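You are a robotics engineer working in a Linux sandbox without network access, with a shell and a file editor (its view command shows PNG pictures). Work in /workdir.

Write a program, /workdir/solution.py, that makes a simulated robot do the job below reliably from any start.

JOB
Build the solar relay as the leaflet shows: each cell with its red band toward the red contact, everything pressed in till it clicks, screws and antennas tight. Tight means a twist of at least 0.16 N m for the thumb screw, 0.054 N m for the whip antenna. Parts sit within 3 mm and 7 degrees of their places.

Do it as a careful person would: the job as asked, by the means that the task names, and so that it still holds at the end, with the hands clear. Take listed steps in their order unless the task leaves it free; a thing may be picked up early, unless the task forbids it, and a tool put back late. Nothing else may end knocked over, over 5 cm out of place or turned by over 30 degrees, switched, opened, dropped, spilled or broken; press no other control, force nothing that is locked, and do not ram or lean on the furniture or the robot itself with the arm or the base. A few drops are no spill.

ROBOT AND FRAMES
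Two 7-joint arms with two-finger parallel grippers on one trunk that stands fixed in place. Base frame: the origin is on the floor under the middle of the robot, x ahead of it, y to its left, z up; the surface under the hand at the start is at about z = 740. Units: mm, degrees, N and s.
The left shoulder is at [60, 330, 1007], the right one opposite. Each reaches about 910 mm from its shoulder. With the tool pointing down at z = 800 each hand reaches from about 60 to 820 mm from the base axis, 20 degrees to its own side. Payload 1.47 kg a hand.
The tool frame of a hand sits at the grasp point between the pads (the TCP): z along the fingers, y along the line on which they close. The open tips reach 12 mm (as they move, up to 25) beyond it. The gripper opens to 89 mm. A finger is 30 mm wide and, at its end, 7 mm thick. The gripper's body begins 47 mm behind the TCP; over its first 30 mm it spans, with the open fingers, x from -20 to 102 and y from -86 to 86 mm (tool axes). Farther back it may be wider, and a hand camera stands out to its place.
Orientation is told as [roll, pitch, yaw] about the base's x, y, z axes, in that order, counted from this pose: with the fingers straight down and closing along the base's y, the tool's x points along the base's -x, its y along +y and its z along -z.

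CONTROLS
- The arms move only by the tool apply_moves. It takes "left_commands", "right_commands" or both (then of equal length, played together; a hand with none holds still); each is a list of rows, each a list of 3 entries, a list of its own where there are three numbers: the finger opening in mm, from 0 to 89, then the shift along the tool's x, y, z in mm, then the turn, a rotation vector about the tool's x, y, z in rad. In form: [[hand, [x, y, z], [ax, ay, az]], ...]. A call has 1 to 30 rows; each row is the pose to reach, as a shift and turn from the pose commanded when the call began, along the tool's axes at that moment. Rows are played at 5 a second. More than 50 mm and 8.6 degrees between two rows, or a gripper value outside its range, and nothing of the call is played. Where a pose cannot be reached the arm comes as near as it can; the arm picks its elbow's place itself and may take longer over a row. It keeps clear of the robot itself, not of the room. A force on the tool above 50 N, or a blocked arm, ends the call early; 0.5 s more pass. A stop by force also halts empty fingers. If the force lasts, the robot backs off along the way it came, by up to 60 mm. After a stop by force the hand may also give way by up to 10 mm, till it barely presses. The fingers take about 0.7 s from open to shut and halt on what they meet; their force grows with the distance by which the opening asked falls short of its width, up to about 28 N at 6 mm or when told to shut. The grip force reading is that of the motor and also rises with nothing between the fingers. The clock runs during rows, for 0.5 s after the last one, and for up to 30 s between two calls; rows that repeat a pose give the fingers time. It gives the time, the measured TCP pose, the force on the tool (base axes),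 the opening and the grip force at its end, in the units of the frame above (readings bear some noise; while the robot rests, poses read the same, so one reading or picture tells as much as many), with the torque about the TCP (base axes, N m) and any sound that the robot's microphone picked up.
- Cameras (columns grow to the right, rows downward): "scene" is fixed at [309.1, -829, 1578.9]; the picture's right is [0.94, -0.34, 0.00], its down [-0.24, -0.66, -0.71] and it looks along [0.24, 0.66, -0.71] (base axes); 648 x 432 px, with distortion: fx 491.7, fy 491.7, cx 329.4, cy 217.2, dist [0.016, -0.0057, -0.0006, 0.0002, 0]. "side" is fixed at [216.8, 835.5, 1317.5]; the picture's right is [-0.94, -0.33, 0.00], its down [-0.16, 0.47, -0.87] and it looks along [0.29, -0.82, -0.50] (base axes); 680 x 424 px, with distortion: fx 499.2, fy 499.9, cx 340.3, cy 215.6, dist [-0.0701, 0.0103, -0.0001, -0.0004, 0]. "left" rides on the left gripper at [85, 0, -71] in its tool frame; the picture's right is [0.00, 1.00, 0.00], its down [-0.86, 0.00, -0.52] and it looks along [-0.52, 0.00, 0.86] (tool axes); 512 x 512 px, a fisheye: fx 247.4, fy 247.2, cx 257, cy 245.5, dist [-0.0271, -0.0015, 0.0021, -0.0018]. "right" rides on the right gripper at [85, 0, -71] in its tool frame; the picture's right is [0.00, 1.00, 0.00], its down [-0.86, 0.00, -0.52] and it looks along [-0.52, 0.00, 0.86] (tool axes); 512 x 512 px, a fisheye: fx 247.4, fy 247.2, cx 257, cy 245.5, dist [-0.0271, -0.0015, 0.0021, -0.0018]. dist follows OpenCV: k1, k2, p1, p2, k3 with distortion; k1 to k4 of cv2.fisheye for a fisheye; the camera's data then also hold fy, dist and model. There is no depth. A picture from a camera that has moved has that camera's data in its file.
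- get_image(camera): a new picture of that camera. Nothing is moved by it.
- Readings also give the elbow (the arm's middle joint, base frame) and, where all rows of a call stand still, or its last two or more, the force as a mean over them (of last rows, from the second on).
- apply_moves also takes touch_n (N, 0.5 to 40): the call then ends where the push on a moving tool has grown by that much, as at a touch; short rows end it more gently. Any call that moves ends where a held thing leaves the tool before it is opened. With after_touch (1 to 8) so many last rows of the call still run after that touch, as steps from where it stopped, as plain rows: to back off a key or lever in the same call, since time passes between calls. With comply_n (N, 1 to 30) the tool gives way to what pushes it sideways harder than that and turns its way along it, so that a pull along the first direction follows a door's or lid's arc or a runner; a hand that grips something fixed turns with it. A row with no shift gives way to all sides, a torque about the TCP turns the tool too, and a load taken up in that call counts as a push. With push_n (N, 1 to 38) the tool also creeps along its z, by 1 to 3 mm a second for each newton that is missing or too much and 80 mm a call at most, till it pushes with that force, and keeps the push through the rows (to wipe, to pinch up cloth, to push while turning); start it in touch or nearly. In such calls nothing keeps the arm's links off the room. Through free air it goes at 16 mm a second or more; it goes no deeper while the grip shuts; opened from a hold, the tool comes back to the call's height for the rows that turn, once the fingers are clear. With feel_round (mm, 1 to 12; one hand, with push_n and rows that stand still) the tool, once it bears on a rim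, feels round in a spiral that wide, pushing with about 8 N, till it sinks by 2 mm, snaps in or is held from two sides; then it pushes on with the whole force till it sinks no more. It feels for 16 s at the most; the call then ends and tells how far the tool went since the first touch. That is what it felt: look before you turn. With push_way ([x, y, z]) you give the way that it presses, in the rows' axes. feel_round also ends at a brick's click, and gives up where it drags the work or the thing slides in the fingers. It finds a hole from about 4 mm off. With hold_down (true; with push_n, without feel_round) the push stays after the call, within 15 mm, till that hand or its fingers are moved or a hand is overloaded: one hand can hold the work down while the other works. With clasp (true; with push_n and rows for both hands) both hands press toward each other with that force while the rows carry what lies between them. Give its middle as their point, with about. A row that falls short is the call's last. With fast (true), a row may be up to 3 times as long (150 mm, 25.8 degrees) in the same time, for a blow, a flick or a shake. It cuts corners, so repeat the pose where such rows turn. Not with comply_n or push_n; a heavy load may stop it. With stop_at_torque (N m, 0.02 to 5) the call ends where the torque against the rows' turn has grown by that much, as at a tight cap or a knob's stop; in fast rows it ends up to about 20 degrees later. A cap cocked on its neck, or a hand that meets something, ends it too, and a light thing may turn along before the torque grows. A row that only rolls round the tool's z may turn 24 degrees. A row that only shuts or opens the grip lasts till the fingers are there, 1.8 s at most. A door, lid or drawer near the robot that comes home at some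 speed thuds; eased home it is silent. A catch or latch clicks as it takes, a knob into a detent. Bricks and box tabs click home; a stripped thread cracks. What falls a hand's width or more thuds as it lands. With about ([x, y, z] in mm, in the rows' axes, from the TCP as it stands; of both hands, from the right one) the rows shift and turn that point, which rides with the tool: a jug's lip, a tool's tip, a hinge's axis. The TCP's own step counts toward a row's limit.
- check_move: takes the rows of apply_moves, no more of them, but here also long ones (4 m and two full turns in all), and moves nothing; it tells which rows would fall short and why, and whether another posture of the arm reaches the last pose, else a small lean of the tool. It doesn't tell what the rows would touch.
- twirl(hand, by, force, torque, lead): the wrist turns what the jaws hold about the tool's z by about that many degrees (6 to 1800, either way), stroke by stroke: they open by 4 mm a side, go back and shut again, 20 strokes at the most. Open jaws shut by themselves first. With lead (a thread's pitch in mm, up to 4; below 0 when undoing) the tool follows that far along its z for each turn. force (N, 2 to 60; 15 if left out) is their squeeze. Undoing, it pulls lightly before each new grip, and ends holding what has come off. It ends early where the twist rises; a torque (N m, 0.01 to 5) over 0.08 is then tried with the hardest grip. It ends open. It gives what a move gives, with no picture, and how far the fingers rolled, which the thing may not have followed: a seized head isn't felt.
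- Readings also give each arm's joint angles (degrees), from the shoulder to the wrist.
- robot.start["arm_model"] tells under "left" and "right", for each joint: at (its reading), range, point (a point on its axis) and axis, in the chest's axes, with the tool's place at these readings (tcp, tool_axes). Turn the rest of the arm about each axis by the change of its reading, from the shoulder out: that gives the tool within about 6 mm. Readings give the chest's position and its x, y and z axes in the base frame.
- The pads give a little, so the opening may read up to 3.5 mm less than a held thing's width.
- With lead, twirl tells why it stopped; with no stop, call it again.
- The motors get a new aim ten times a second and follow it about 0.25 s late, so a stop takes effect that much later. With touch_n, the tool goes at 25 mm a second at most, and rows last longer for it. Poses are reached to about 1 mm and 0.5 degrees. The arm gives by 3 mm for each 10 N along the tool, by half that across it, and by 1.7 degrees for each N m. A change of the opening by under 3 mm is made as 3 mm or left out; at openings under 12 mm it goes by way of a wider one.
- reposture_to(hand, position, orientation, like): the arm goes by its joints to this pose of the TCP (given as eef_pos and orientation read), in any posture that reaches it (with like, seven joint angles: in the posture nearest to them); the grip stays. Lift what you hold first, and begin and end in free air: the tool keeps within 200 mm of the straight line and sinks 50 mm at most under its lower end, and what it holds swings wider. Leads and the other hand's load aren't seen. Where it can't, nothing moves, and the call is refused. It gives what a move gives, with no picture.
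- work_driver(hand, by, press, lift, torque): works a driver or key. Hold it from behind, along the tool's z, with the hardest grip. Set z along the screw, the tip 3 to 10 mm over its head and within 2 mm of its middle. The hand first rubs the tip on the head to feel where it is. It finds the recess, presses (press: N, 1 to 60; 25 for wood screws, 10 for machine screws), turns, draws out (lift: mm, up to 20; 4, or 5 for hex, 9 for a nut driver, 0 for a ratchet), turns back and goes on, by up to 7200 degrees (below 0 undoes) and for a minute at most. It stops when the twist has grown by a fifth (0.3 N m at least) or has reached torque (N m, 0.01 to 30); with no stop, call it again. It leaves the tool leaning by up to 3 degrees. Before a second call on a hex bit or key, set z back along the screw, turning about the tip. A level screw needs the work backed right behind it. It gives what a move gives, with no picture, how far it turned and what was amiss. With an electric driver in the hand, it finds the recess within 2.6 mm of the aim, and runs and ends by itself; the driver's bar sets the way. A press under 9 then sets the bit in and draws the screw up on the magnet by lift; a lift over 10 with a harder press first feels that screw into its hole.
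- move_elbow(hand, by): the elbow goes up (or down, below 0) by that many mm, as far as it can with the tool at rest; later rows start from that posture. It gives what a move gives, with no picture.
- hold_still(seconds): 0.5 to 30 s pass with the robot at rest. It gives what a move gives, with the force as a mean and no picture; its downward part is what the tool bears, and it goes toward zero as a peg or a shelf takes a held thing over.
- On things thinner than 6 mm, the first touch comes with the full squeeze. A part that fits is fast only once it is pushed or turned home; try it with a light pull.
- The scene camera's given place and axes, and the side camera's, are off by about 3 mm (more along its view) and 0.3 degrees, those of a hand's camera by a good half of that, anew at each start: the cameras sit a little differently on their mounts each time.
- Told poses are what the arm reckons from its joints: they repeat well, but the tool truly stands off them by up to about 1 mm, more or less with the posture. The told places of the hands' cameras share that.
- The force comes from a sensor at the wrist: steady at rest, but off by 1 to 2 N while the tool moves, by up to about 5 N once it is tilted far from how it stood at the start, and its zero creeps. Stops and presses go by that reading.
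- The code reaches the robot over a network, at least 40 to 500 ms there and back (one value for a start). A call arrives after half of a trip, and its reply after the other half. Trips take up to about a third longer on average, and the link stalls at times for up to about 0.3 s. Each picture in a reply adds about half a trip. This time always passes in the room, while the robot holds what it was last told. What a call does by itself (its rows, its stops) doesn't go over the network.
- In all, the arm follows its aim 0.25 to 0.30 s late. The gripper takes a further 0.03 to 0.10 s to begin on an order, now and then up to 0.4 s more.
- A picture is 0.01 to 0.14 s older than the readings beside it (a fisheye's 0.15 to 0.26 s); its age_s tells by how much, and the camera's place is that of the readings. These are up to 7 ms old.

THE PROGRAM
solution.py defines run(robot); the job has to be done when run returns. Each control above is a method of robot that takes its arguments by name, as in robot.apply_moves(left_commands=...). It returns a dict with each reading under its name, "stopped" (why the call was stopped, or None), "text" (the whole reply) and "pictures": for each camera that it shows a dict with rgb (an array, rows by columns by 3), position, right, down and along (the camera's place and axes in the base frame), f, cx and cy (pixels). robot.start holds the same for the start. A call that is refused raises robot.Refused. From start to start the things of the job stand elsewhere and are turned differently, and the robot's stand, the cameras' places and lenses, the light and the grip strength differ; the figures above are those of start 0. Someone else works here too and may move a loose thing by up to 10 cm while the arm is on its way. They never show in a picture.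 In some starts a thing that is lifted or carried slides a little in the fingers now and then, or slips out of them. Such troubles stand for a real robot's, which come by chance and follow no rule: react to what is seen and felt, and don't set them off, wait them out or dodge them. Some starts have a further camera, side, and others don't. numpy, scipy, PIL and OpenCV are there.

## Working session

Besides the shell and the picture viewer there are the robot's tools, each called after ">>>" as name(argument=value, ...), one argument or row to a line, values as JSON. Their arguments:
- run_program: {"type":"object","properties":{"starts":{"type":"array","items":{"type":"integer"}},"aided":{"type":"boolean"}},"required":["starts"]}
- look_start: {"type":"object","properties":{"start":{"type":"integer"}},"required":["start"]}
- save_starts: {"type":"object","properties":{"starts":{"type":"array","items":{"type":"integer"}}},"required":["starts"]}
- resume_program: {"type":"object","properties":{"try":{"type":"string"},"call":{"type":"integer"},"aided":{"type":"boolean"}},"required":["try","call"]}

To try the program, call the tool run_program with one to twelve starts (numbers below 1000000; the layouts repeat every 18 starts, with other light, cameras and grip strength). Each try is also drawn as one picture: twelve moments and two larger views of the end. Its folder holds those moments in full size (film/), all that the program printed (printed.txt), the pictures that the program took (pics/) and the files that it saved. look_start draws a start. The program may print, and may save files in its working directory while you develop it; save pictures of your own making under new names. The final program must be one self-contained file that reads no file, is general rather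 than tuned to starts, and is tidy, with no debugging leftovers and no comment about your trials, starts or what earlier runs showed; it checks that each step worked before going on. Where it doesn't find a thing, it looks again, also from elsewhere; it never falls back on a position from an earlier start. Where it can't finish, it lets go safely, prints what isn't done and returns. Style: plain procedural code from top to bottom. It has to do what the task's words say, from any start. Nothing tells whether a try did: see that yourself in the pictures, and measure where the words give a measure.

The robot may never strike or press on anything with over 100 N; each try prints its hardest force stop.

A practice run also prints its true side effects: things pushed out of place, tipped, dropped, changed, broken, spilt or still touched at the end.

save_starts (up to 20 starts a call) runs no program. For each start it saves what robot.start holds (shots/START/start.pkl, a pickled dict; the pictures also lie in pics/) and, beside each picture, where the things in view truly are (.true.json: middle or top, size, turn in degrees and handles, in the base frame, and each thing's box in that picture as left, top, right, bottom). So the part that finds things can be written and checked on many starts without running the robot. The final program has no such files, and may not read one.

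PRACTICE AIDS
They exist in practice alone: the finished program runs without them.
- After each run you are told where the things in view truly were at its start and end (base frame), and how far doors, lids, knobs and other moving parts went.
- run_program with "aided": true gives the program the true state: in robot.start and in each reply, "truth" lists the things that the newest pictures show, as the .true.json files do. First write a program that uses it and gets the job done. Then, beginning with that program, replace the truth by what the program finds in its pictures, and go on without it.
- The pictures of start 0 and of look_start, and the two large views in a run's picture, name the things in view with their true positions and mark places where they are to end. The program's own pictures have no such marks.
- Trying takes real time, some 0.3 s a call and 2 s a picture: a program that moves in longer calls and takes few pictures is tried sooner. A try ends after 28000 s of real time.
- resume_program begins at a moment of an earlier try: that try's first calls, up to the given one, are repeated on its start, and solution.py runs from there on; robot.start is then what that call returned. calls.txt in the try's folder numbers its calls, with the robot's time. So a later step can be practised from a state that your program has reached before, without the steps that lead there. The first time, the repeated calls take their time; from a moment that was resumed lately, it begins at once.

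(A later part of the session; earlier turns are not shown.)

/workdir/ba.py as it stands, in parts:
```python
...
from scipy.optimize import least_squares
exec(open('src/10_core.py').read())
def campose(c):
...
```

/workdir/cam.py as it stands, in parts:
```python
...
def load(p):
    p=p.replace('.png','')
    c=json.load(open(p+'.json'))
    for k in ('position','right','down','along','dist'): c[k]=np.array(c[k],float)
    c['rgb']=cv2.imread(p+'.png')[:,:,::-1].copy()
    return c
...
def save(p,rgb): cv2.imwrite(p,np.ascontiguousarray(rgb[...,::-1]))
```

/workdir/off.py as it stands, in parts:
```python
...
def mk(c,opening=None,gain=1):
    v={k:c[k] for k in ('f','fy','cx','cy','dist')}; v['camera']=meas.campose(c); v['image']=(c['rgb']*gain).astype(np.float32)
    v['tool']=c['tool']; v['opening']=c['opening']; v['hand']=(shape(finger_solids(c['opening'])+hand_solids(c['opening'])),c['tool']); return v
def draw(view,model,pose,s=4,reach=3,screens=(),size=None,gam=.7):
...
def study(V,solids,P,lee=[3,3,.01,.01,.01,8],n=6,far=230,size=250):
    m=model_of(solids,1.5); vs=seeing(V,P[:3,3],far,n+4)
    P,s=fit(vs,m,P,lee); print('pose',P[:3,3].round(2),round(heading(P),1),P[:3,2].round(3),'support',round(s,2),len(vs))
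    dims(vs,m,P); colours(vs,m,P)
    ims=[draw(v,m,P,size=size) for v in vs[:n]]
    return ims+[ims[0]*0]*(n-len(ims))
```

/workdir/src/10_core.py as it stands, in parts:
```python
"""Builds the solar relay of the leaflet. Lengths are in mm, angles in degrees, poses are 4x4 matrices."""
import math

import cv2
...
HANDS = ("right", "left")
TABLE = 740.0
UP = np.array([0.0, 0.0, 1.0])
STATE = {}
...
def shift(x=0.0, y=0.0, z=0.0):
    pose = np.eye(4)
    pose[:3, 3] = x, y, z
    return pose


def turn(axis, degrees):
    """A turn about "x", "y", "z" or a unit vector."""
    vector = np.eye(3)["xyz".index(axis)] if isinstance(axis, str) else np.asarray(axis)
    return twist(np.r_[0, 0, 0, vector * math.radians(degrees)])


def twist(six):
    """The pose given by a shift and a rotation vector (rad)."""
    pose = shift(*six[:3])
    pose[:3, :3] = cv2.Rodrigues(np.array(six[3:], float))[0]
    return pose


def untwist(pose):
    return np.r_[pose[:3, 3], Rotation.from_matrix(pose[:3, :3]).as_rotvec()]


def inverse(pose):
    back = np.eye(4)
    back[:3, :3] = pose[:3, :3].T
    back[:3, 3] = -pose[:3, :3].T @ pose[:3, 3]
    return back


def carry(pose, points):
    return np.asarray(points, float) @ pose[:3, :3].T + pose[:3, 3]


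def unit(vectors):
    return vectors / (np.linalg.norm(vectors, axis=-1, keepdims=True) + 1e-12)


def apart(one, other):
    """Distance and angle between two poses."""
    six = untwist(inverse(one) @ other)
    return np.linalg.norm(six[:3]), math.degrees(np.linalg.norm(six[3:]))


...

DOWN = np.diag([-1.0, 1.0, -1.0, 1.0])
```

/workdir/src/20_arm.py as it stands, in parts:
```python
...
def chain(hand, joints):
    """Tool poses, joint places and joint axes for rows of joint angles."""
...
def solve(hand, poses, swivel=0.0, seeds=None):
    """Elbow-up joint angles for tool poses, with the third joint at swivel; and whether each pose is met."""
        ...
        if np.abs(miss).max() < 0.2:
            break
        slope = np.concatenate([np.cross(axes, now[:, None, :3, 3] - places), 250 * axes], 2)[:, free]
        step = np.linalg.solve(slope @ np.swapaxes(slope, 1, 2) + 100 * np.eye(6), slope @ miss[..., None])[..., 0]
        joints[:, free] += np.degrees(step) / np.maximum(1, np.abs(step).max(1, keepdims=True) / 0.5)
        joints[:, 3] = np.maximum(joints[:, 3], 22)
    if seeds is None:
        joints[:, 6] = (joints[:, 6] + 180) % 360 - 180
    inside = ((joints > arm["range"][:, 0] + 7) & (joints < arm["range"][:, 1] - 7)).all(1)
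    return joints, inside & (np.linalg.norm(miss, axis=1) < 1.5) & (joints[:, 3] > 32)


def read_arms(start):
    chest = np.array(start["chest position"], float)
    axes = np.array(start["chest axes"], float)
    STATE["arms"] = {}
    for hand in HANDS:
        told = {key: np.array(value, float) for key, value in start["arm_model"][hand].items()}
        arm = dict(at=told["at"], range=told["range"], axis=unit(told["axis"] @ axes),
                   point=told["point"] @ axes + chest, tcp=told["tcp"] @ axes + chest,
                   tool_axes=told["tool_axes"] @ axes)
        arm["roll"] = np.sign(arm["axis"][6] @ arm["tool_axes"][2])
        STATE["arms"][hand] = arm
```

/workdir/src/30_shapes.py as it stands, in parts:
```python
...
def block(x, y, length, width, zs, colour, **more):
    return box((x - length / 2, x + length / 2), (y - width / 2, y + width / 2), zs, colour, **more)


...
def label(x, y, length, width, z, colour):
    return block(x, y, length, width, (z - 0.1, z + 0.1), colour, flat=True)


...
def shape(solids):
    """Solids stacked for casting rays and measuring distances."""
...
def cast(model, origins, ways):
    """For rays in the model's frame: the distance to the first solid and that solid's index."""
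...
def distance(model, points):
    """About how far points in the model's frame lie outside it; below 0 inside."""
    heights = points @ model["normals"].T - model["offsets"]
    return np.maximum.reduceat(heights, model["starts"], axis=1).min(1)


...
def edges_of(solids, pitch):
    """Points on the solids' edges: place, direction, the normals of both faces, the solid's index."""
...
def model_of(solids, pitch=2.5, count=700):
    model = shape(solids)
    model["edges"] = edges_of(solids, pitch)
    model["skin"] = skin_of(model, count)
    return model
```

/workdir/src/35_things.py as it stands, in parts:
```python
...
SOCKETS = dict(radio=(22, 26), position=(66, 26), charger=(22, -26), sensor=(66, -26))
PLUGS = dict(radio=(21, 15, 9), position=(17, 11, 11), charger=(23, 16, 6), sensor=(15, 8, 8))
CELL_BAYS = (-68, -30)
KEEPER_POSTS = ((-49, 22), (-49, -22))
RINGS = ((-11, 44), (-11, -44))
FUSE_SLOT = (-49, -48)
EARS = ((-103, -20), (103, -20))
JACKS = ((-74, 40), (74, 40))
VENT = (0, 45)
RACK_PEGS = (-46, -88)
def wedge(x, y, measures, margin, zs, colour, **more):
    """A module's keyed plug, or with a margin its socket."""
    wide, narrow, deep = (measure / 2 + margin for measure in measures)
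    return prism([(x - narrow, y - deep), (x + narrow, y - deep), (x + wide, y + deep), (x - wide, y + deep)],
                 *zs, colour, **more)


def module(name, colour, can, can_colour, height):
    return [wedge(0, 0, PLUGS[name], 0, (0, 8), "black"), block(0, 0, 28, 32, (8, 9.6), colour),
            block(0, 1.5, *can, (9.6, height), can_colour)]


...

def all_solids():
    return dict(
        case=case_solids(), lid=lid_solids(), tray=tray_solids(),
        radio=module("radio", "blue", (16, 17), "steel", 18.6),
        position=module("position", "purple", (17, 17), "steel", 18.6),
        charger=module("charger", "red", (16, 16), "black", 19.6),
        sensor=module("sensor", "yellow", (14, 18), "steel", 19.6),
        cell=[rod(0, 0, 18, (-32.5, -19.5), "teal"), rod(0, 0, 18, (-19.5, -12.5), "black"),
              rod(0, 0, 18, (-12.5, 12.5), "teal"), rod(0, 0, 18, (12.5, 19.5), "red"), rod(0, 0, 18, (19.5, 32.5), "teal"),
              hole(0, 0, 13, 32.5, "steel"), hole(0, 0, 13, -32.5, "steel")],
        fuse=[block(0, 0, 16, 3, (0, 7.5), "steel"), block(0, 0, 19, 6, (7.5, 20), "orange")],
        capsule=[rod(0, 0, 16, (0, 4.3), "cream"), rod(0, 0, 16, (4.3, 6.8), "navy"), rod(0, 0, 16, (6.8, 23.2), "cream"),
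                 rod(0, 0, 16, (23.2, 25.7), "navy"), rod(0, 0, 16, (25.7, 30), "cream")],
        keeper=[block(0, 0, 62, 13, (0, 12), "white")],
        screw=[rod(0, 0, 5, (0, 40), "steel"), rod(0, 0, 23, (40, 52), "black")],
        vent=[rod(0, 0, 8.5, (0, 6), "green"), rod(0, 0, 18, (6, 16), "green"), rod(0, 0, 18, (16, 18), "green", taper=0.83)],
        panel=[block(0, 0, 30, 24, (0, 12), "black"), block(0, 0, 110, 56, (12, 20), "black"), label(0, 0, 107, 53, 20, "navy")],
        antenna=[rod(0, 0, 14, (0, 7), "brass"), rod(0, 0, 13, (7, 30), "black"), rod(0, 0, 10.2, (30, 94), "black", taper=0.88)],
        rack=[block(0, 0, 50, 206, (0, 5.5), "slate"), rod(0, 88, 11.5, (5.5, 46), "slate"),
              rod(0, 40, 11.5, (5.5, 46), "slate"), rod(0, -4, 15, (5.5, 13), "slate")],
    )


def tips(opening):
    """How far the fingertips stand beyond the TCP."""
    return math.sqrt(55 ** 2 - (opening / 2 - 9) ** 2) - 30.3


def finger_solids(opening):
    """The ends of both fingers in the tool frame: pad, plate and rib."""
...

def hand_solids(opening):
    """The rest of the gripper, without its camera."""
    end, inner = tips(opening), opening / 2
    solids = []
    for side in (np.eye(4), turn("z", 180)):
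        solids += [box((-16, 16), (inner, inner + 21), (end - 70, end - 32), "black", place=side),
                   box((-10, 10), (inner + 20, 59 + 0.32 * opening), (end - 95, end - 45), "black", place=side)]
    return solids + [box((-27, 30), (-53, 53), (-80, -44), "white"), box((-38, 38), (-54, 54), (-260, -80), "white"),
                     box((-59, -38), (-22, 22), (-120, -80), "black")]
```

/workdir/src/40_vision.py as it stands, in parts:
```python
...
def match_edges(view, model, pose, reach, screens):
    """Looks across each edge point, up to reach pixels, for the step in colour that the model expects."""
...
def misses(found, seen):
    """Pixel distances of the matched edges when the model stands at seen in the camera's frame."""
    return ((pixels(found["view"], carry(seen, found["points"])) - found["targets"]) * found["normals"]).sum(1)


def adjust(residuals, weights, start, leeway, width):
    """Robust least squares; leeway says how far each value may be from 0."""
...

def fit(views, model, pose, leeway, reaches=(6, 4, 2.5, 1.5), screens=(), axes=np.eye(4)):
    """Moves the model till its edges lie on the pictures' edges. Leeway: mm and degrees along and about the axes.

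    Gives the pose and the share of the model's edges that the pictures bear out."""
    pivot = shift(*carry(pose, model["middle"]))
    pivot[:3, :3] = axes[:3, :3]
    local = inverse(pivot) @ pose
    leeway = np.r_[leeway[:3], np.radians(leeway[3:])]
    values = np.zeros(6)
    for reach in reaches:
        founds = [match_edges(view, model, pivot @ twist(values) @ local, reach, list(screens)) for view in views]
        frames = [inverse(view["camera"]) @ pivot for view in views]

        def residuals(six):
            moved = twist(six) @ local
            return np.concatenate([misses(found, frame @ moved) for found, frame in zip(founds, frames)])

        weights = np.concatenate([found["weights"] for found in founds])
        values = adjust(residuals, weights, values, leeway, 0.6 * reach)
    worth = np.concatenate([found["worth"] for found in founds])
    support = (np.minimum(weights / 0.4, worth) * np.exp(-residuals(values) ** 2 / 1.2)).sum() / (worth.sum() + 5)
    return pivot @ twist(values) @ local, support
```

View /workdir/v/a.png

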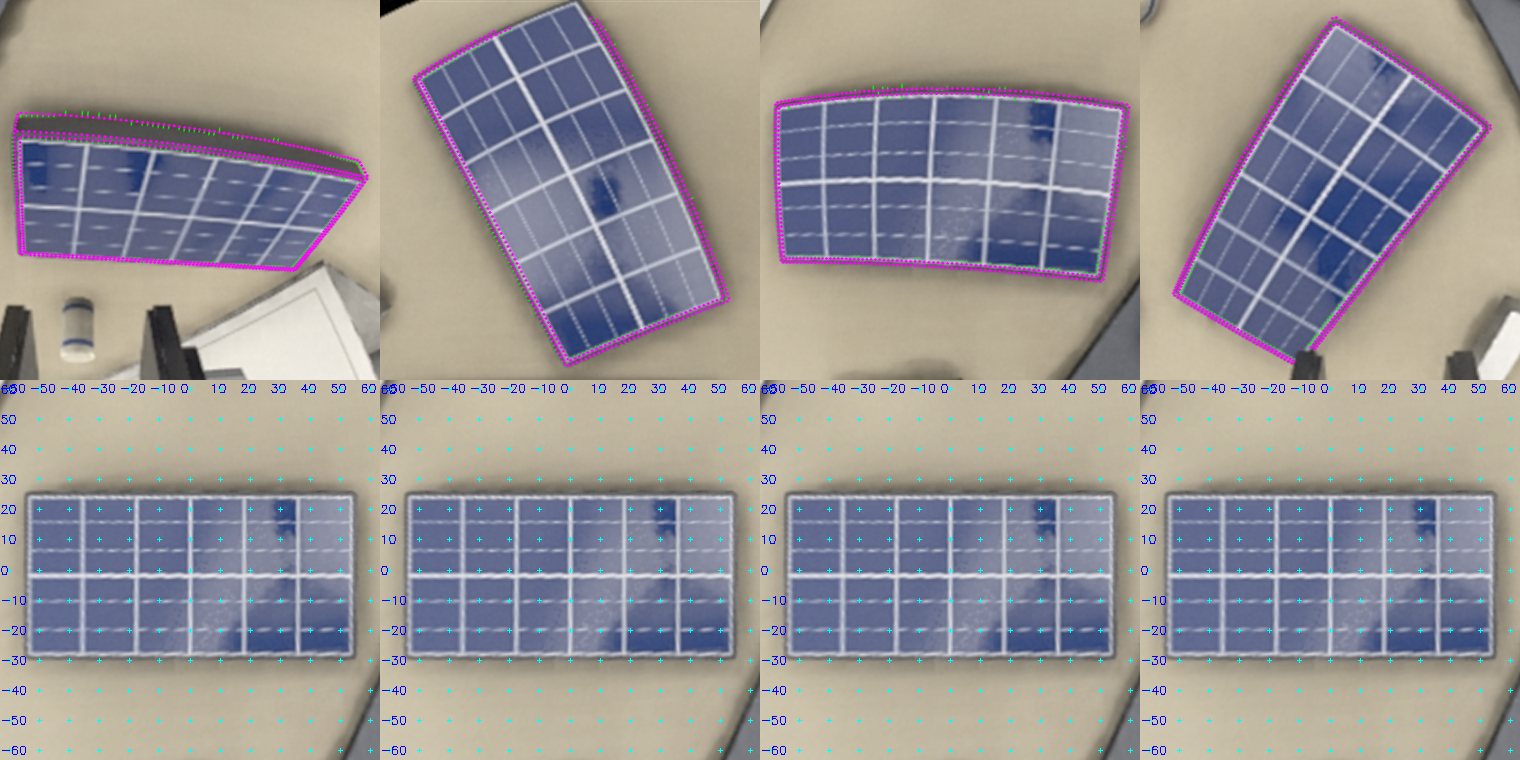

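```bash
cd /workdir && python - <<'E'
s=open('src/35_things.py').read()
s=s.replace('''panel=[block(0, 0, 30, 24, (0, 12), "black"), block(0, 0, 110, 56, (12, 20), "black"), label(0, 0, 107, 53, 20, "navy")],''','''panel=[block(0, 0, 30, 24, (0, 11), "black"), block(0, 0, 112, 56, (11, 17), "slate"),
               label(0, 0, 106, 50, 17, "navy")],
        leaflet=leaflet_solids(), bin=[block(0, 0, 160, 140, (0, 100), "green")],''')
s=s.replace('''def all_solids():''','''def leaflet_solids():
    slope = turn("y", -61)
    return [box((0, 297), (-210, 210), (-3, 0), "paper", place=shift(z=4) @ slope)]


def all_solids():''')
a=s.index('def hand_solids')
s=s[:a]+'''def hand_boxes(opening):
    """The gripper behind its fingers' ends, without the camera."""
    end, inner = tips(opening), opening / 2
    outer = 59 + 0.32 * opening
    boxes = [((-27, 30), (-53, 53), (-80, -44)), ((-38, 38), (-54, 54), (-230, -80)), ((-59, -38), (-22, 22), (-120, -80))]
    for side in (-1, 1):
        boxes += [((-16, 16), sorted((side * inner, side * (inner + 21))), (end - 70, end - 32)),
                  ((-10, 10), sorted((side * (inner + 20), side * outer)), (end - 95, end - 45))]
    return boxes


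def hand_shape(opening, fingers=True):
    return shape([box(*sides, "black") for sides in hand_boxes(opening)] + (finger_solids(opening) if fingers else []))


def box_points(sides, pitch):
    """A grid of points on the faces of a box."""
    lines = [np.linspace(low, high, math.ceil((high - low) / pitch) + 1) for low, high in sides]
    points = np.stack(np.meshgrid(*lines), -1).reshape(-1, 3)
    return points[(points[:, :, None] == np.array(sides)).any((1, 2))]


@functools.cache
def hand_points(opening):
    """Points on the fingers' ends, and on the rest of the hand with its camera."""
    end, inner = tips(opening), opening / 2
    finger = np.r_[box_points(((-15, 15), (inner + 0.5, inner + 7), (end - 7, end)), 3.8),
                   box_points(((-15, 15), (inner + 0.5, inner + 7), (end - 32, end - 12)), 7),
                   box_points(((-8, 8), (inner + 7, inner + 13.5), (end - 32, end - 12)), 7)]
    camera = [((73, 112), (-16, 16), (-100, -62)), ((30, 95), (-12, 12), (-150, -100))]
    body = np.concatenate([box_points(sides, 22) for sides in hand_boxes(opening) + camera])
    return np.r_[finger, finger * [1, -1, 1]], body
'''
open('src/35_things.py','w').write(s)
s=open('src/10_core.py').read().replace('import math\n','import functools\nimport itertools\nimport math\n')
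s=s.replace('''DOWN = np.diag''','''def between(start, end, count):
    """Evenly spaced poses along the straight way, the end included."""
    six = untwist(inverse(start) @ end)
    return np.array([start @ twist(six * (k + 1) / count) for k in range(count)])


def lean(poses):
    """How far tool poses lean from straight down."""
    return np.degrees(np.arccos(np.clip(-poses[..., 2, 2], -1, 1)))


DOWN = np.diag''')
open('src/10_core.py','w').write(s)
s=open('src/20_arm.py').read()
s=s.replace('''    inside = ((joints > arm["range"][:, 0] + 7) & (joints < arm["range"][:, 1] - 7)).all(1)
    return joints, inside & (np.linalg.norm(miss, axis=1) < 1.5) & (joints[:, 3] > 32)
''','''    inside = ((joints > arm["range"][:, 0] + 7) & (joints < arm["range"][:, 1] - 7)).all(1)
    return joints, inside & (np.linalg.norm(miss, axis=1) < 1.5) & (joints[:, 3] > 28) & (joints[:, 5] > 8)


def postures(hand, poses):
    """For each tool pose the joint angles, and how awkward they are; infinite where it is out of reach."""
    poses = np.asarray(poses)
    joints, costs = np.zeros((len(poses), 7)), np.full(len(poses), np.inf)
    wrists = poses[:, :3, 3] - 260 * poses[:, :3, 2] - STATE["arms"][hand]["point"][0]
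    left = (np.linalg.norm(wrists, axis=1) < 780) & (np.linalg.norm(wrists[:, :2], axis=1) > 170)
    for swivel in (0, 35, -35):
        if left.any():
            joints[left], met = solve(hand, poses[left], swivel)
            costs[left] = np.where(met, abs(swivel) / 35, np.inf)
            left &= np.isinf(costs) & (np.abs(joints[:, 6]) > 150)
    for spare in (joints[:, 3] - 28, joints[:, 5] - 8, 168 - np.abs(joints[:, 6]), 168 - np.abs(joints[:, 4])):
        costs += 2 * np.maximum(1 - spare / 22, 0) ** 2
    return joints, costs
''')
open('src/20_arm.py','w').write(s)
E
sed -i "s/shape(finger_solids(c\['opening'\])+hand_solids(c\['opening'\]))/hand_shape(c['opening'])/" off.py
cat > t.py <<'E'
from off import *
r=pickle.load(open('shots/0/start.pkl','rb')); read_arms(r)
for h in HANDS: print(STATE['arms'][h]['point'].round(),STATE['arms'][h]['tcp'],STATE['arms'][h]['at'])
def pose_at(p,yaw=0,pitch=0): return shift(*p)@turn('z',yaw)@turn('y',pitch)@DOWN
for tilt in (0,-20,-45,30):
    P=[pose_at([x,-330,770],180,tilt) if 0 else shift(x,-330,770)@turn('y',tilt)@turn('z',150)@DOWN for x in range(700,1000,10)]
    q,c=postures('right',P); k=np.where(np.isfinite(c))[0]
    if len(k): k=k[-1]; print(tilt,700+10*k,q[k].round(),c[k],np.linalg.norm(P[k][:3,3]-260*P[k][:3,2]-STATE['arms']['right']['point'][0]))
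print([len(a) for a in hand_points(20)])
E
python t.py
```

```text
[[  60. -330. 1007.]
 [  60. -330. 1007.]
 [  51. -412. 1288.]
 [  94. -384. 1298.]
 [ 382. -184. 1286.]
 [ 382. -184. 1286.]
 [ 442. -137. 1189.]] [ 442.07258 -137.0884  1038.8    ] [  83.37  -16.36  -50.05  115.43  -12.89   75.6  -142.22]
[[  60.  330. 1007.]
 [  60.  330. 1007.]
 [ -21.  394. 1281.]
 [  25.  376. 1299.]
 [ 346.  236. 1268.]
 [ 346.  236. 1268.]
 [ 415.  205. 1171.]] [ 415.04092  204.61702 1021.5    ] [  38.04  -20.58  -16.04  127.64   -5.85   72.3  -155.29]
0 780 [ 0. 71.  0. 37. -0. 72. 30.] 0.7273361227286457 720.3332901511633
-20 860 [ 0. 76.  0. 35. -0. 49. 30.] 0.8787303490988401 711.0784468727768
-45 920 [ 0. 82.  0. 39.  0. 14. 30.] 1.4973921867726578 678.2042747490149
[308, 404]
```

```bash
cd /workdir && sed -i 's/ & (joints\[:, 5\] > 8)$/ \& (joints[:, 5] > -5)/; s/joints\[:, 5\] - 8, 168/joints[:, 5] + 5, 168/; s/< 780) &/< 745) \&/' src/20_arm.py && cat > src/50_room.py <<'E'


# ---------------------------------------------------------------- room for the hands

MAP_CORNER = np.array([0, -1150])
MAP_SIZE = np.array([1200, 2000])


def model(thing):
    return STATE["models"][thing["kind"]]


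def middle(thing):
    return carry(thing["pose"], model(thing)["middle"])


def standing(*without):
    """The things whose places are known, but for those in a hand and the given ones."""
    return [thing for thing in STATE["things"].values()
            if thing["pose"] is not None and thing["hand"] is None and not any(thing is other for other in without)]


def relief(things):
    """Height maps of these things on the table: as they are, and grown sideways by 4 and by 14 mm."""
    heights = np.full(MAP_SIZE, TABLE, np.float32)
    for thing in things:
        back = inverse(thing["pose"])
        for piece in model(thing)["pieces"]:
            corners = carry(thing["pose"], piece["corners"])[:, :2] - MAP_CORNER
            low = np.clip(corners.min(0).astype(int) - 1, 0, MAP_SIZE - 1)
            high = np.clip(corners.max(0).astype(int) + 3, 1, MAP_SIZE)
            cells = np.indices(high - low).reshape(2, -1).T + low + MAP_CORNER
            origins = carry(back, np.c_[cells, np.full(len(cells), 2000.0)])
            tops = 2000 - cast(piece, origins, -back[None, :3, 2])[0].reshape(high - low)
            patch = heights[low[0]:high[0], low[1]:high[1]]
            np.maximum(patch, tops, out=patch)
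    near = cv2.dilate(heights, cv2.getStructuringElement(cv2.MORPH_ELLIPSE, (9, 9)))
    return heights, near, cv2.dilate(near, np.ones((19, 19), np.uint8))


def above(heights, points):
    """How far the lowest of each row of points stays above a height map."""
    cells = np.clip((points[..., :2] - MAP_CORNER + 0.5).astype(int), 0, MAP_SIZE - 1)
    return (points[..., 2] - heights[cells[..., 0], cells[..., 1]]).min(-1)


def headroom(heights, poses, points):
    poses = np.asarray(poses, np.float32).reshape(-1, 4, 4)
    return above(heights, points.astype(np.float32) @ np.swapaxes(poses[:, :3, :3], 1, 2) + poses[:, None, :3, 3])


def arm_room(maps, hand, joints):
    """How far the wrist and forearm stay above everything."""
    places = chain(hand, joints)[1]
    spine = np.stack([places[:, 4] + share * (places[:, 3] - places[:, 4]) for share in (0, 0.2, 0.4, 0.7)], 1)
    around = np.array([(50, 0, -20), (-50, 0, -20), (0, 50, -20), (0, -50, -20), (0, 0, -58)])
    return above(maps[2], (spine[:, :, None] + around).reshape(len(joints), -1, 3))


def held(hand):
    return next((thing for thing in STATE["things"].values() if thing["hand"] == hand), None)


def travel_points(hand):
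    """Points on the hand as it is now, and on what it holds."""
    fingers, body = hand_points(round(opening(hand)))
    points = [fingers[::3], body]
    thing = held(hand)
    if thing is not None:
        points.append(carry(thing["hold"], model(thing)["skin"]["points"][::3]))
    return np.concatenate(points)
E
cat > src/55_motion.py <<'E'


# ---------------------------------------------------------------- moving

class Trouble(Exception):
    """A step went wrong in a way that a new look and a new try may mend."""


def order(control, **arguments):
    """Calls a control and keeps its readings."""
    try:
        reply = getattr(STATE["robot"], control)(**arguments)
    except STATE["robot"].Refused as refusal:
        raise Trouble(f"{control} was refused: {refusal}") from refusal
    STATE["now"] = {**STATE["now"], **reply}
    return reply


def tool(hand):
    pose = shift(*STATE["now"][hand + "_eef_pos"])
    pose[:3, :3] = Rotation.from_euler("xyz", STATE["now"][hand + "_orientation"], degrees=True).as_matrix()
    return pose @ DOWN


def opening(hand):
    return float(np.clip(STATE["now"][hand + "_opening"], 0, 89))


def force(hand):
    return np.array(STATE["now"][hand + "_force"])


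def rows_to(hand, goals, step, rest=0):
    """Rows along straight lines from the tool's measured pose through the goals."""
    poses = [tool(hand)]
    for goal in goals:
        length, angle = apart(poses[-1], goal)
        poses += list(between(poses[-1], goal, max(1, math.ceil(length / step), math.ceil(angle / 8))))
    sixes = [untwist(inverse(poses[0]) @ pose) for pose in poses[1:] + poses[-1:] * rest]
    return [[STATE["grip"][hand], six[:3].tolist(), six[3:].tolist()] for six in sixes]


def move(hand, *goals, step=35, rest=0, **options):
    while len(rows_to(hand, goals, step, rest)) > 30 and step < 45:
        step *= 1.1
    reply = order("apply_moves", **{hand + "_commands": rows_to(hand, goals, step, rest)}, **options)
    check_load(hand)
    return reply


def check_load(hand):
    """Notices a part that has left the fingers."""
    thing = held(hand)
    if thing is not None and opening(hand) < 0.45 * thing["width"]:
        thing.update(hand=None, pose=None, last=tool(hand) @ thing["hold"])
        raise Trouble(f"the {thing['name']} slipped out of the fingers")


def glide(hand, *goals, step=35):
    """A move through free air."""
    reply = move(hand, *goals, step=step)
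    if reply["stopped"]:
        raise Trouble("a move was stopped: " + reply["stopped"])


def settle(hand, goal, within=0.3):
    for _ in range(3):
        length, angle = apart(tool(hand), goal)
        if length < within and angle < 0.3:
            return
        glide(hand, goal, step=15)
    if apart(tool(hand), goal)[0] > 2:
        raise Trouble("the arm falls short of its goal")


def set_grip(hand, width):
    STATE["grip"][hand] = float(width)
    order("apply_moves", **{hand + "_commands": [[float(width), [0, 0, 0], [0, 0, 0]]]})


def swing(hand, pose, joints):
    angles = Rotation.from_matrix((pose @ DOWN)[:3, :3]).as_euler("xyz", degrees=True)
    reply = order("reposture_to", hand=hand, position=pose[:3, 3].tolist(), orientation=angles.tolist(),
                  like=joints.tolist())
    check_load(hand)
    if reply["stopped"]:
        raise Trouble("a swing was stopped: " + reply["stopped"])


def ways_out(hand, pose, maps, points):
    """Poses above and nearer to the shoulder that a straight move reaches: pose, joint angles, detour."""
    inward = (STATE["arms"][hand]["point"][0] - pose[:3, 3]) * [1, 1, 0]
    spare = max(np.linalg.norm(inward) - 380, 0)
    steps = [(0, 0), (20, 0), (45, 0), (75, 0), (110, 0), (45, 40), (80, 70), (130, 60), (130, 170), (190, 260)]
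    poses = [shift(*(rise * UP + min(pull, spare) * unit(inward))) @ pose for rise, pull in steps]
    joints, costs = postures(hand, poses)
    least = min(headroom(maps[1], pose, points)[0] - 1, 8)
    return [(end, angles, rise + pull / 2) for end, angles, cost, (rise, pull) in zip(poses, joints, costs, steps)
            if np.isfinite(cost) and headroom(maps[1], between(pose, end, 20), points).min() > least]


def swing_is_clear(hand, start, end, maps, points):
    joints = np.linspace(start, end, 40)
    poses = chain(hand, joints)[0]
    places = poses[:, :3, 3]
    bulge = np.linalg.norm(places - np.linspace(places[0], places[-1], 40), axis=1).max()
    return (bulge < 170 and places[:, 2].min() > min(places[0, 2], places[-1, 2]) - 40
            and headroom(maps[2], poses, points).min() > 18 and arm_room(maps, hand, joints).min() > 15)


def travel(hand, goal):
    """Takes the tool to a pose in free air, passing over everything no higher than is needed."""
    for other in HANDS:
        if other != hand and not STATE["aside"][other]:
            park(other)
    STATE["aside"][hand] = False
    go_over(hand, goal)


def go_over(hand, goal):
    maps, points = relief(standing()), travel_points(hand)
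    here, now = tool(hand), np.array(STATE["now"][hand + "_joint angles"])
    ends = ways_out(hand, goal, maps, points)
    if not ends:
        raise Trouble("a pose is out of reach")
    least = min(headroom(maps[1], [here, goal], points).min() - 1, 10)
    if (np.abs(ends[0][1] - now).max() < 25 and apart(here, goal)[0] < 160
            and headroom(maps[1], between(here, goal, 25), points).min() > least):
        return glide(hand, goal)
    starts = ways_out(hand, here, maps, points)
    followed = solve(hand, [start for start, _, _ in starts], seeds=[now] * len(starts))[0] if starts else []
    starts = [(start, angles, detour) for (start, _, detour), angles in zip(starts, followed)] + [(here, now, 1)]
    for start, end in sorted(itertools.product(starts, ends), key=lambda pair: pair[0][2] + pair[1][2]):
        if swing_is_clear(hand, start[1], end[1], maps, points):
            if start[2] > 1:
                glide(hand, start[0])
            swing(hand, *end[:2])
            if end[2] > 0:
                glide(hand, goal, step=25)
            return
    raise Trouble("there is no clear way")


def park(hand):
    side = 1 if hand == "left" else -1
    go_over(hand, shift(330, side * 540, 1000) @ turn("z", 180 + side * 20) @ DOWN)
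    STATE["aside"][hand] = True
E
python - <<'E'
s=open('/workdir/src/30_shapes.py').read()
s=s.replace('''    model["edges"] = edges_of(solids, pitch)
''','''    model["pieces"] = [shape([solid]) for solid in solids if not solid["flat"]]
    model["edges"] = edges_of(solids, pitch)
''')
open('/workdir/src/30_shapes.py','w').write(s)
s=open('/workdir/src/40_vision.py').read()
a=s.index('def fit(')
s=s[:a]+'''def fit(sights, pose, leeway, reaches=(6, 4, 2.5, 1.5), screens=(), axes=np.eye(4)):
    """Moves a model till its edges lie on the pictures' edges. Sights are pairs of a view and the model in it;
    leeway is in mm and degrees along and about the axes. Gives the pose and the share of edges borne out."""
    pivot = shift(*carry(pose, sights[0][1]["middle"]))
    pivot[:3, :3] = axes[:3, :3]
    local = inverse(pivot) @ pose
    leeway = np.r_[leeway[:3], np.radians(leeway[3:])]
    values = np.zeros(6)
    frames = [inverse(view["camera"]) @ pivot for view, _ in sights]

    def residuals(six):
        moved = twist(six) @ local
        return np.concatenate([misses(found, frame @ moved) for found, frame in zip(founds, frames)])

    for reach in reaches:
        founds = [match_edges(view, shown, pivot @ twist(values) @ local, reach, list(screens)) for view, shown in sights]
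        weights = np.concatenate([found["weights"] for found in founds])
        values = adjust(residuals, weights, values, leeway, 0.6 * reach)
    worth = np.concatenate([found["worth"] for found in founds])
    support = (np.minimum(weights / 0.4, worth) * np.exp(-residuals(values) ** 2 / 1.2)).sum() / (worth.sum() + 5)
    return pivot @ twist(values) @ local, support
'''
open('/workdir/src/40_vision.py','w').write(s)
E
sed -i 's/P,s=fit(vs,m,P,lee)/P,s=fit([(v,m) for v in vs],P,lee)/' off.py
```

```text
(no output)
```

```bash
cd /workdir && cat > src/60_plan.py <<'E'


# ---------------------------------------------------------------- choosing a grasp

ACROSS_X = turn("z", 90)


def module_pinches(kind):
    length, width = CANS[kind][:2]
    return [(shift(0, 1.5, 14.5) @ ACROSS_X, length, (width / 2, 4), 0), (shift(0, 1.5, 14.5), width, (length / 2, 4), 0.3),
            (shift(0, 0, 8.8) @ ACROSS_X, 28, (15, 0), 2.5), (shift(0, 0, 8.8), 32, (13, 0), 2.5)]


def pinches(kind):
    """Where a part may be pinched: a frame whose y is the closing line, the width, the half sizes of the patch, a cost."""
    if kind in SOCKETS:
        return module_pinches(kind)
    return dict(
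        cell=[(np.eye(4), 18, (0, 13), 0)],
        fuse=[(shift(z=14) @ ACROSS_X, 19, (2.5, 5.5), 0), (shift(z=14), 6, (9, 5.5), 0.5)],
        capsule=[(shift(z=22), 16, (0, 7), 0), (shift(z=8), 16, (0, 7), 0)],
        keeper=[(shift(z=7), 13, (13, 4), 0), (shift(z=6) @ turn("x", 90), 12, (13, 5), 1),
                (shift(z=7) @ ACROSS_X, 62, (6, 4), 3)],
        lid=[(shift(z=41), 18, (11, 8), 0), (shift(z=41) @ ACROSS_X, 24, (8, 8), 0.5)],
        screw=[(shift(z=46), 23, (0, 5), 0)],
        panel=[(shift(z=14), 56, (13, 2.5), 0)],
        vent=[(shift(z=11.5), 18, (0, 4.5), 0)],
        antenna=[(shift(z=78), 9.5, (0, 14), 0), (shift(z=48), 10, (0, 14), 1.5)])[kind]


@functools.cache
def spins(kind):
    """The turns of a part that leave it as it was."""
    count = dict(cell=24, capsule=24, screw=24, vent=24, antenna=24, fuse=2, keeper=2, panel=2).get(kind, 1)
    turns = [turn("z", 360 * k / count) for k in range(count)]
    if kind == "capsule":
        turns += [spin @ shift(z=30) @ turn("x", 180) for spin in turns]
    return np.array(turns)


@functools.cache
def grasps(kind):
    """All ways to hold a part: the tool's pose in its frame, the width, a cost, and a number for the tool's bearing."""
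    part = STATE["models"][kind]
    found = dict(pose=[], width=[], cost=[], bearing=[])
    bearings = itertools.product(pinches(kind), range(0, 360, 10), (0, 180))
    for bearing, ((frame, width, (length, height), cost), pitch, flip) in enumerate(bearings):
        patch = np.array([(x, 0, z) for x in np.linspace(-length, length, 5) for z in np.linspace(-height, height, 7)])
        fingers, palm = hand_points(round(width + 2))[0][::2], hand_shape(width + 2, fingers=False)
        variants = []
        for offset, depth in itertools.product((0, -7, 7), (-1, 1, 2.5, 4, 5.5, 8, 11, 15)):
            local = turn("y", pitch) @ turn("z", flip) @ DOWN @ shift(offset, 0, depth - tips(width))
            on_pad = carry(inverse(local), patch)
            share = ((np.abs(on_pad[:, 0]) < 14.5) & (on_pad[:, 2] < tips(width) - 1.2)).mean()
            if share > 0.3:
                variants.append((cost + 4 * (1 - share) ** 2 + 0.1 * abs(offset) + 0.02 * depth, frame @ local))
        for worth, pose in sorted(variants, key=lambda variant: variant[0])[:14]:
            if (distance(part, carry(pose, fingers)).min() > 0.7
                    and distance(palm, carry(inverse(pose), part["corners"])).min() > 2):
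                for key, value in zip(found, (pose, width, worth, bearing)):
                    found[key].append(value)
    return {key: np.array(values) for key, values in found.items()}


def crowding(maps, poses, width, gap):
    """A cost for tool poses by how near the hand comes to things, shut or opened by gap; infinite where it would touch."""
    fingers, body = hand_points(round(width + gap))
    fingers = np.r_[fingers, hand_points(round(width))[0]]
    costs = np.full(len(poses), np.inf)
    free = np.flatnonzero(headroom(maps[0], poses, fingers[::9]) > 0.9)
    free = free[headroom(maps[0], poses[free], fingers) > 0.9]
    free = free[headroom(maps[2], poses[free], body) > 4]
    costs[free] = sum(cost * (headroom(heights, poses[free], fingers[::3]) < 0.9)
                      for heights, cost in ((maps[1], 1.0), (maps[2], 0.3)))
    return costs


def approaches(hand, kind, poses, maps, gap, per_degree, usable=None):
    """For each grasp and each of these poses of the part: what it costs to have the hand there."""
    table = grasps(kind)
    tools = poses[None] @ table["pose"][:, None]
    costs = np.where(lean(tools) < 76, per_degree * lean(tools), np.inf)
    if usable is not None:
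        costs[~usable] = np.inf
    wrists = tools[..., :3, 3] - 260 * tools[..., :3, 2] - STATE["arms"][hand]["point"][0]
    costs[np.linalg.norm(wrists, axis=-1) > 745] = np.inf
    for width in np.unique(table["width"]):
        open_to = np.isfinite(costs) & (table["width"] == width)[:, None]
        costs[open_to] += crowding(maps, tools[open_to], width, gap)
    rows, columns = np.nonzero(np.isfinite(costs))
    if len(rows):
        _, first, back = np.unique(table["bearing"][rows] * len(poses) + columns, return_index=True, return_inverse=True)
        joints, awkward = postures(hand, tools[rows[first], columns[first]])
        awkward[arm_room(maps, hand, joints) < 15] = np.inf
        costs[rows, columns] += awkward[back]
    return costs


def plan_carry(thing, goal, hands=HANDS, per_degree=0.07):
    """The best way for one hand to take a part from where it lies to the goal, or None."""
    kind, maps = thing["kind"], relief(standing(thing))
    table, plans = grasps(kind), []
    for hand in hands:
        for gap, extra in ((12, 0), (6, 1.5)):
            picks = approaches(hand, kind, thing["pose"] @ spins(kind), maps, gap, 0.025)
            places = approaches(hand, kind, goal @ spins(kind), maps, 6, per_degree, np.isfinite(picks).any(1))
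            costs = table["cost"] + picks.min(1) + places.min(1) + extra
            best = costs.argmin()
            if np.isfinite(costs[best]):
                plans.append(dict(hand=hand, cost=costs[best], gap=gap, width=table["width"][best],
                                  pick=spins(kind)[picks[best].argmin()] @ table["pose"][best],
                                  place=spins(kind)[places[best].argmin()] @ table["pose"][best]))
                break
    return min(plans, key=lambda plan: plan["cost"], default=None)
E
python - <<'E'
s=open('/workdir/src/35_things.py').read()
s=s.replace('''CELL_BAYS =''','''CANS = dict(radio=(16, 17, 18.6), position=(17, 17, 18.6), charger=(16, 16, 19.6), sensor=(14, 18, 19.6))
CELL_BAYS =''')
s=s.replace('''def module(name, colour, can, can_colour, height):
    return [wedge(0, 0, PLUGS[name], 0, (0, 8), "black"), block(0, 0, 28, 32, (8, 9.6), colour),
            block(0, 1.5, *can, (9.6, height), can_colour)]''','''def module(kind, colour, can_colour):
    length, width, top = CANS[kind]
    return [wedge(0, 0, PLUGS[kind], 0, (0, 8), "black"), block(0, 0, 28, 32, (8, 9.6), colour),
            block(0, 1.5, length, width, (9.6, top), can_colour)]''')
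a=s.index('        radio=module'); b=s.index('        cell=[')
s=s[:a]+'''        radio=module("radio", "blue", "steel"), position=module("position", "purple", "steel"),
        charger=module("charger", "red", "black"), sensor=module("sensor", "yellow", "steel"),
'''+s[b:]
s=s.replace('''def tips(''','''def all_seats():
    """The leaflet's steps in their order: each part's kind and its pose in the case."""
    seats = [(kind, shift(x, y, 8.5)) for kind, (x, y) in SOCKETS.items()]
    seats += [("fuse", shift(*FUSE_SLOT, 10.8))] + [("cell", shift(x, 0, 21) @ turn("x", -90)) for x in CELL_BAYS]
    seats += [("capsule", shift(x, y, 4)) for x, y in RINGS] + [("keeper", shift(x, y, 30)) for x, y in KEEPER_POSTS]
    seats += [("lid", shift(z=20))] + [("screw", shift(x, y, 10)) for x, y in EARS]
    seats += [("panel", shift(z=59)), ("vent", shift(*VENT, 50.5))]
    return seats + [("antenna", shift(x, y, 52)) for x, y in JACKS]


def tips(''')
open('/workdir/src/35_things.py','w').write(s)
E
cat > dev.py <<'E'


import pickle, time
KIND={'relay case':'case','drying capsule':'capsule','relay lid':'lid','radio module':'radio','position module':'position','charger module':'charger','sensor module':'sensor','lithium cell':'cell','fuse':'fuse','cell keeper':'keeper','thumb screw':'screw','vent cap':'vent'}
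def add(kind,pose):
    n=kind+str(sum(t['kind']==kind for t in STATE['things'].values())); STATE['things'][n]=dict(name=n,kind=kind,pose=pose,hand=None); return STATE['things'][n]
def truthpose(t):
    k=KIND[t['name']]; m=STATE['models'][k]; R=turn('z',t['yaw'])
    if k=='cell': R=R@turn('x',-90)
    elif t['tilt']>60: R=R@(turn('x',90) if k=='fuse' else turn('y',-90))
    return shift(*t['centre'])@R@shift(*-m['middle'])
def start0(T):
    STATE['things']={}
    for t in T: add(KIND[t['name']],truthpose(t))
    add('panel',shift(712,94,740)@turn('z',-155.7)); add('rack',shift(715.5,-356,740)); add('tray',shift(567,131.7,740))
    for y in RACK_PEGS: add('antenna',shift(715.5,-356+y,745.5))
    add('leaflet',shift(792,-114,740)); add('bin',shift(900,370,740))
E
cat > t.py <<'E'
from off import *
import json
exec(open('dev.py').read())
r=pickle.load(open('shots/0/start.pkl','rb')); read_arms(r); STATE['now']=r
t=time.time(); STATE['models']={k:model_of(v) for k,v in all_solids().items()}; print(time.time()-t)
start0(json.load(open('shots/0/pics/000_scene.true.json'))['things'])
t=time.time(); maps=relief(standing()); print('relief',time.time()-t)
save('v/a.png',cv2.applyColorMap(np.clip((maps[0][280:1000,500:1650]-740)*4,0,255).astype(np.uint8),cv2.COLORMAP_TURBO)[::-1,::-1,::-1])
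C=STATE['things']['case0']['pose']; used={}
for kind,seat in all_seats():
    th=STATE['things'][kind+str(used.get(kind,0))]; used[kind]=used.get(kind,0)+1
    t=time.time(); g=grasps(kind); t1=time.time(); p=plan_carry(th,C@seat)
    if p: print(th['name'],len(g['cost']),round(t1-t,1),round(time.time()-t1,1),p['hand'],p['cost'].round(1),p['width'],p['gap'],'lean',lean(th['pose']@p['pick']).round(),lean(C@seat@p['place']).round(),'tip',carry(p['place'],[0,0,tips(p['width'])]).round(1),(seat@p['place'])[:3,0].round(2))
    else: print(th['name'],None,round(time.time()-t1,1))
    th['pose']=C@seat
E
python t.py
```

```text
1.2637479305267334
relief 0.15079164505004883
radio0 2080 0.7 0.2 left 0.3 16 12 lean 0.0 0.0 tip [ 0.   1.5 10.5] [-0. -1.  0.]
position0 2160 0.7 0.2 right 0.5 17 12 lean 0.0 0.0 tip [ 0.   1.5 10.5] [0. 1. 0.]
charger0 2082 0.7 0.2 left 0.4 16 12 lean 0.0 0.0 tip [ 0.   1.5 10.5] [0. 1. 0.]
sensor0 2164 0.7 0.1 left 0.5 14 12 lean 0.0 0.0 tip [ 0.   1.5 10.5] [-0. -1.  0.]
fuse0 None 0.1
cell0 568 0.3 0.2 left 1.4 18 12 lean 0.0 0.0 tip [ 0.   2.5 -0. ] [0. 1. 0.]
cell1 568 0.0 0.2 left 1.4 18 12 lean 0.0 0.0 tip [ 0.   2.5 -0. ] [0. 1. 0.]
capsule0 1772 0.5 1.5 right 2.4 16 12 lean 10.0 10.0 tip [ 6.6  3.8 19.3] [0.85 0.49 0.17]
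capsule1 1772 0.0 2.8 left 1.1 16 12 lean 0.0 0.0 tip [ 0.   0.  19.5] [ 0.71 -0.71  0.  ]
keeper0 2016 0.6 0.2 right 0.4 13 12 lean 0.0 0.0 tip [0.  0.  1.5] [-1.  0.  0.]
keeper1 2016 0.0 0.2 left 0.4 13 12 lean 0.0 0.0 tip [0.  0.  1.5] [-1.  0.  0.]
lid0 174 0.5 0.2 right 0.2 18 12 lean 0.0 0.0 tip [ 0.  0. 33.] [-1.  0.  0.]
screw0 None 0.2
screw1 None 0.2
panel0 724 0.2 0.2 left 0.1 56 12 lean 0.0 0.0 tip [ 0.  0. 10.] [-1.  0.  0.]
vent0 1008 0.2 0.5 right 2.1 18 12 lean 10.0 10.0 tip [1.5 5.7 4.9] [ 0.25  0.95 -0.17]
antenna0 1300 0.5 1.5 right 0.3 9.5 12 lean 0.0 0.0 tip [ 0.  0. 67.] [-1.  0.  0.]
antenna1 1300 0.0 1.4 right 0.3 9.5 12 lean 0.0 0.0 tip [ 0.  0. 67.] [-1.  0.  0.]
```

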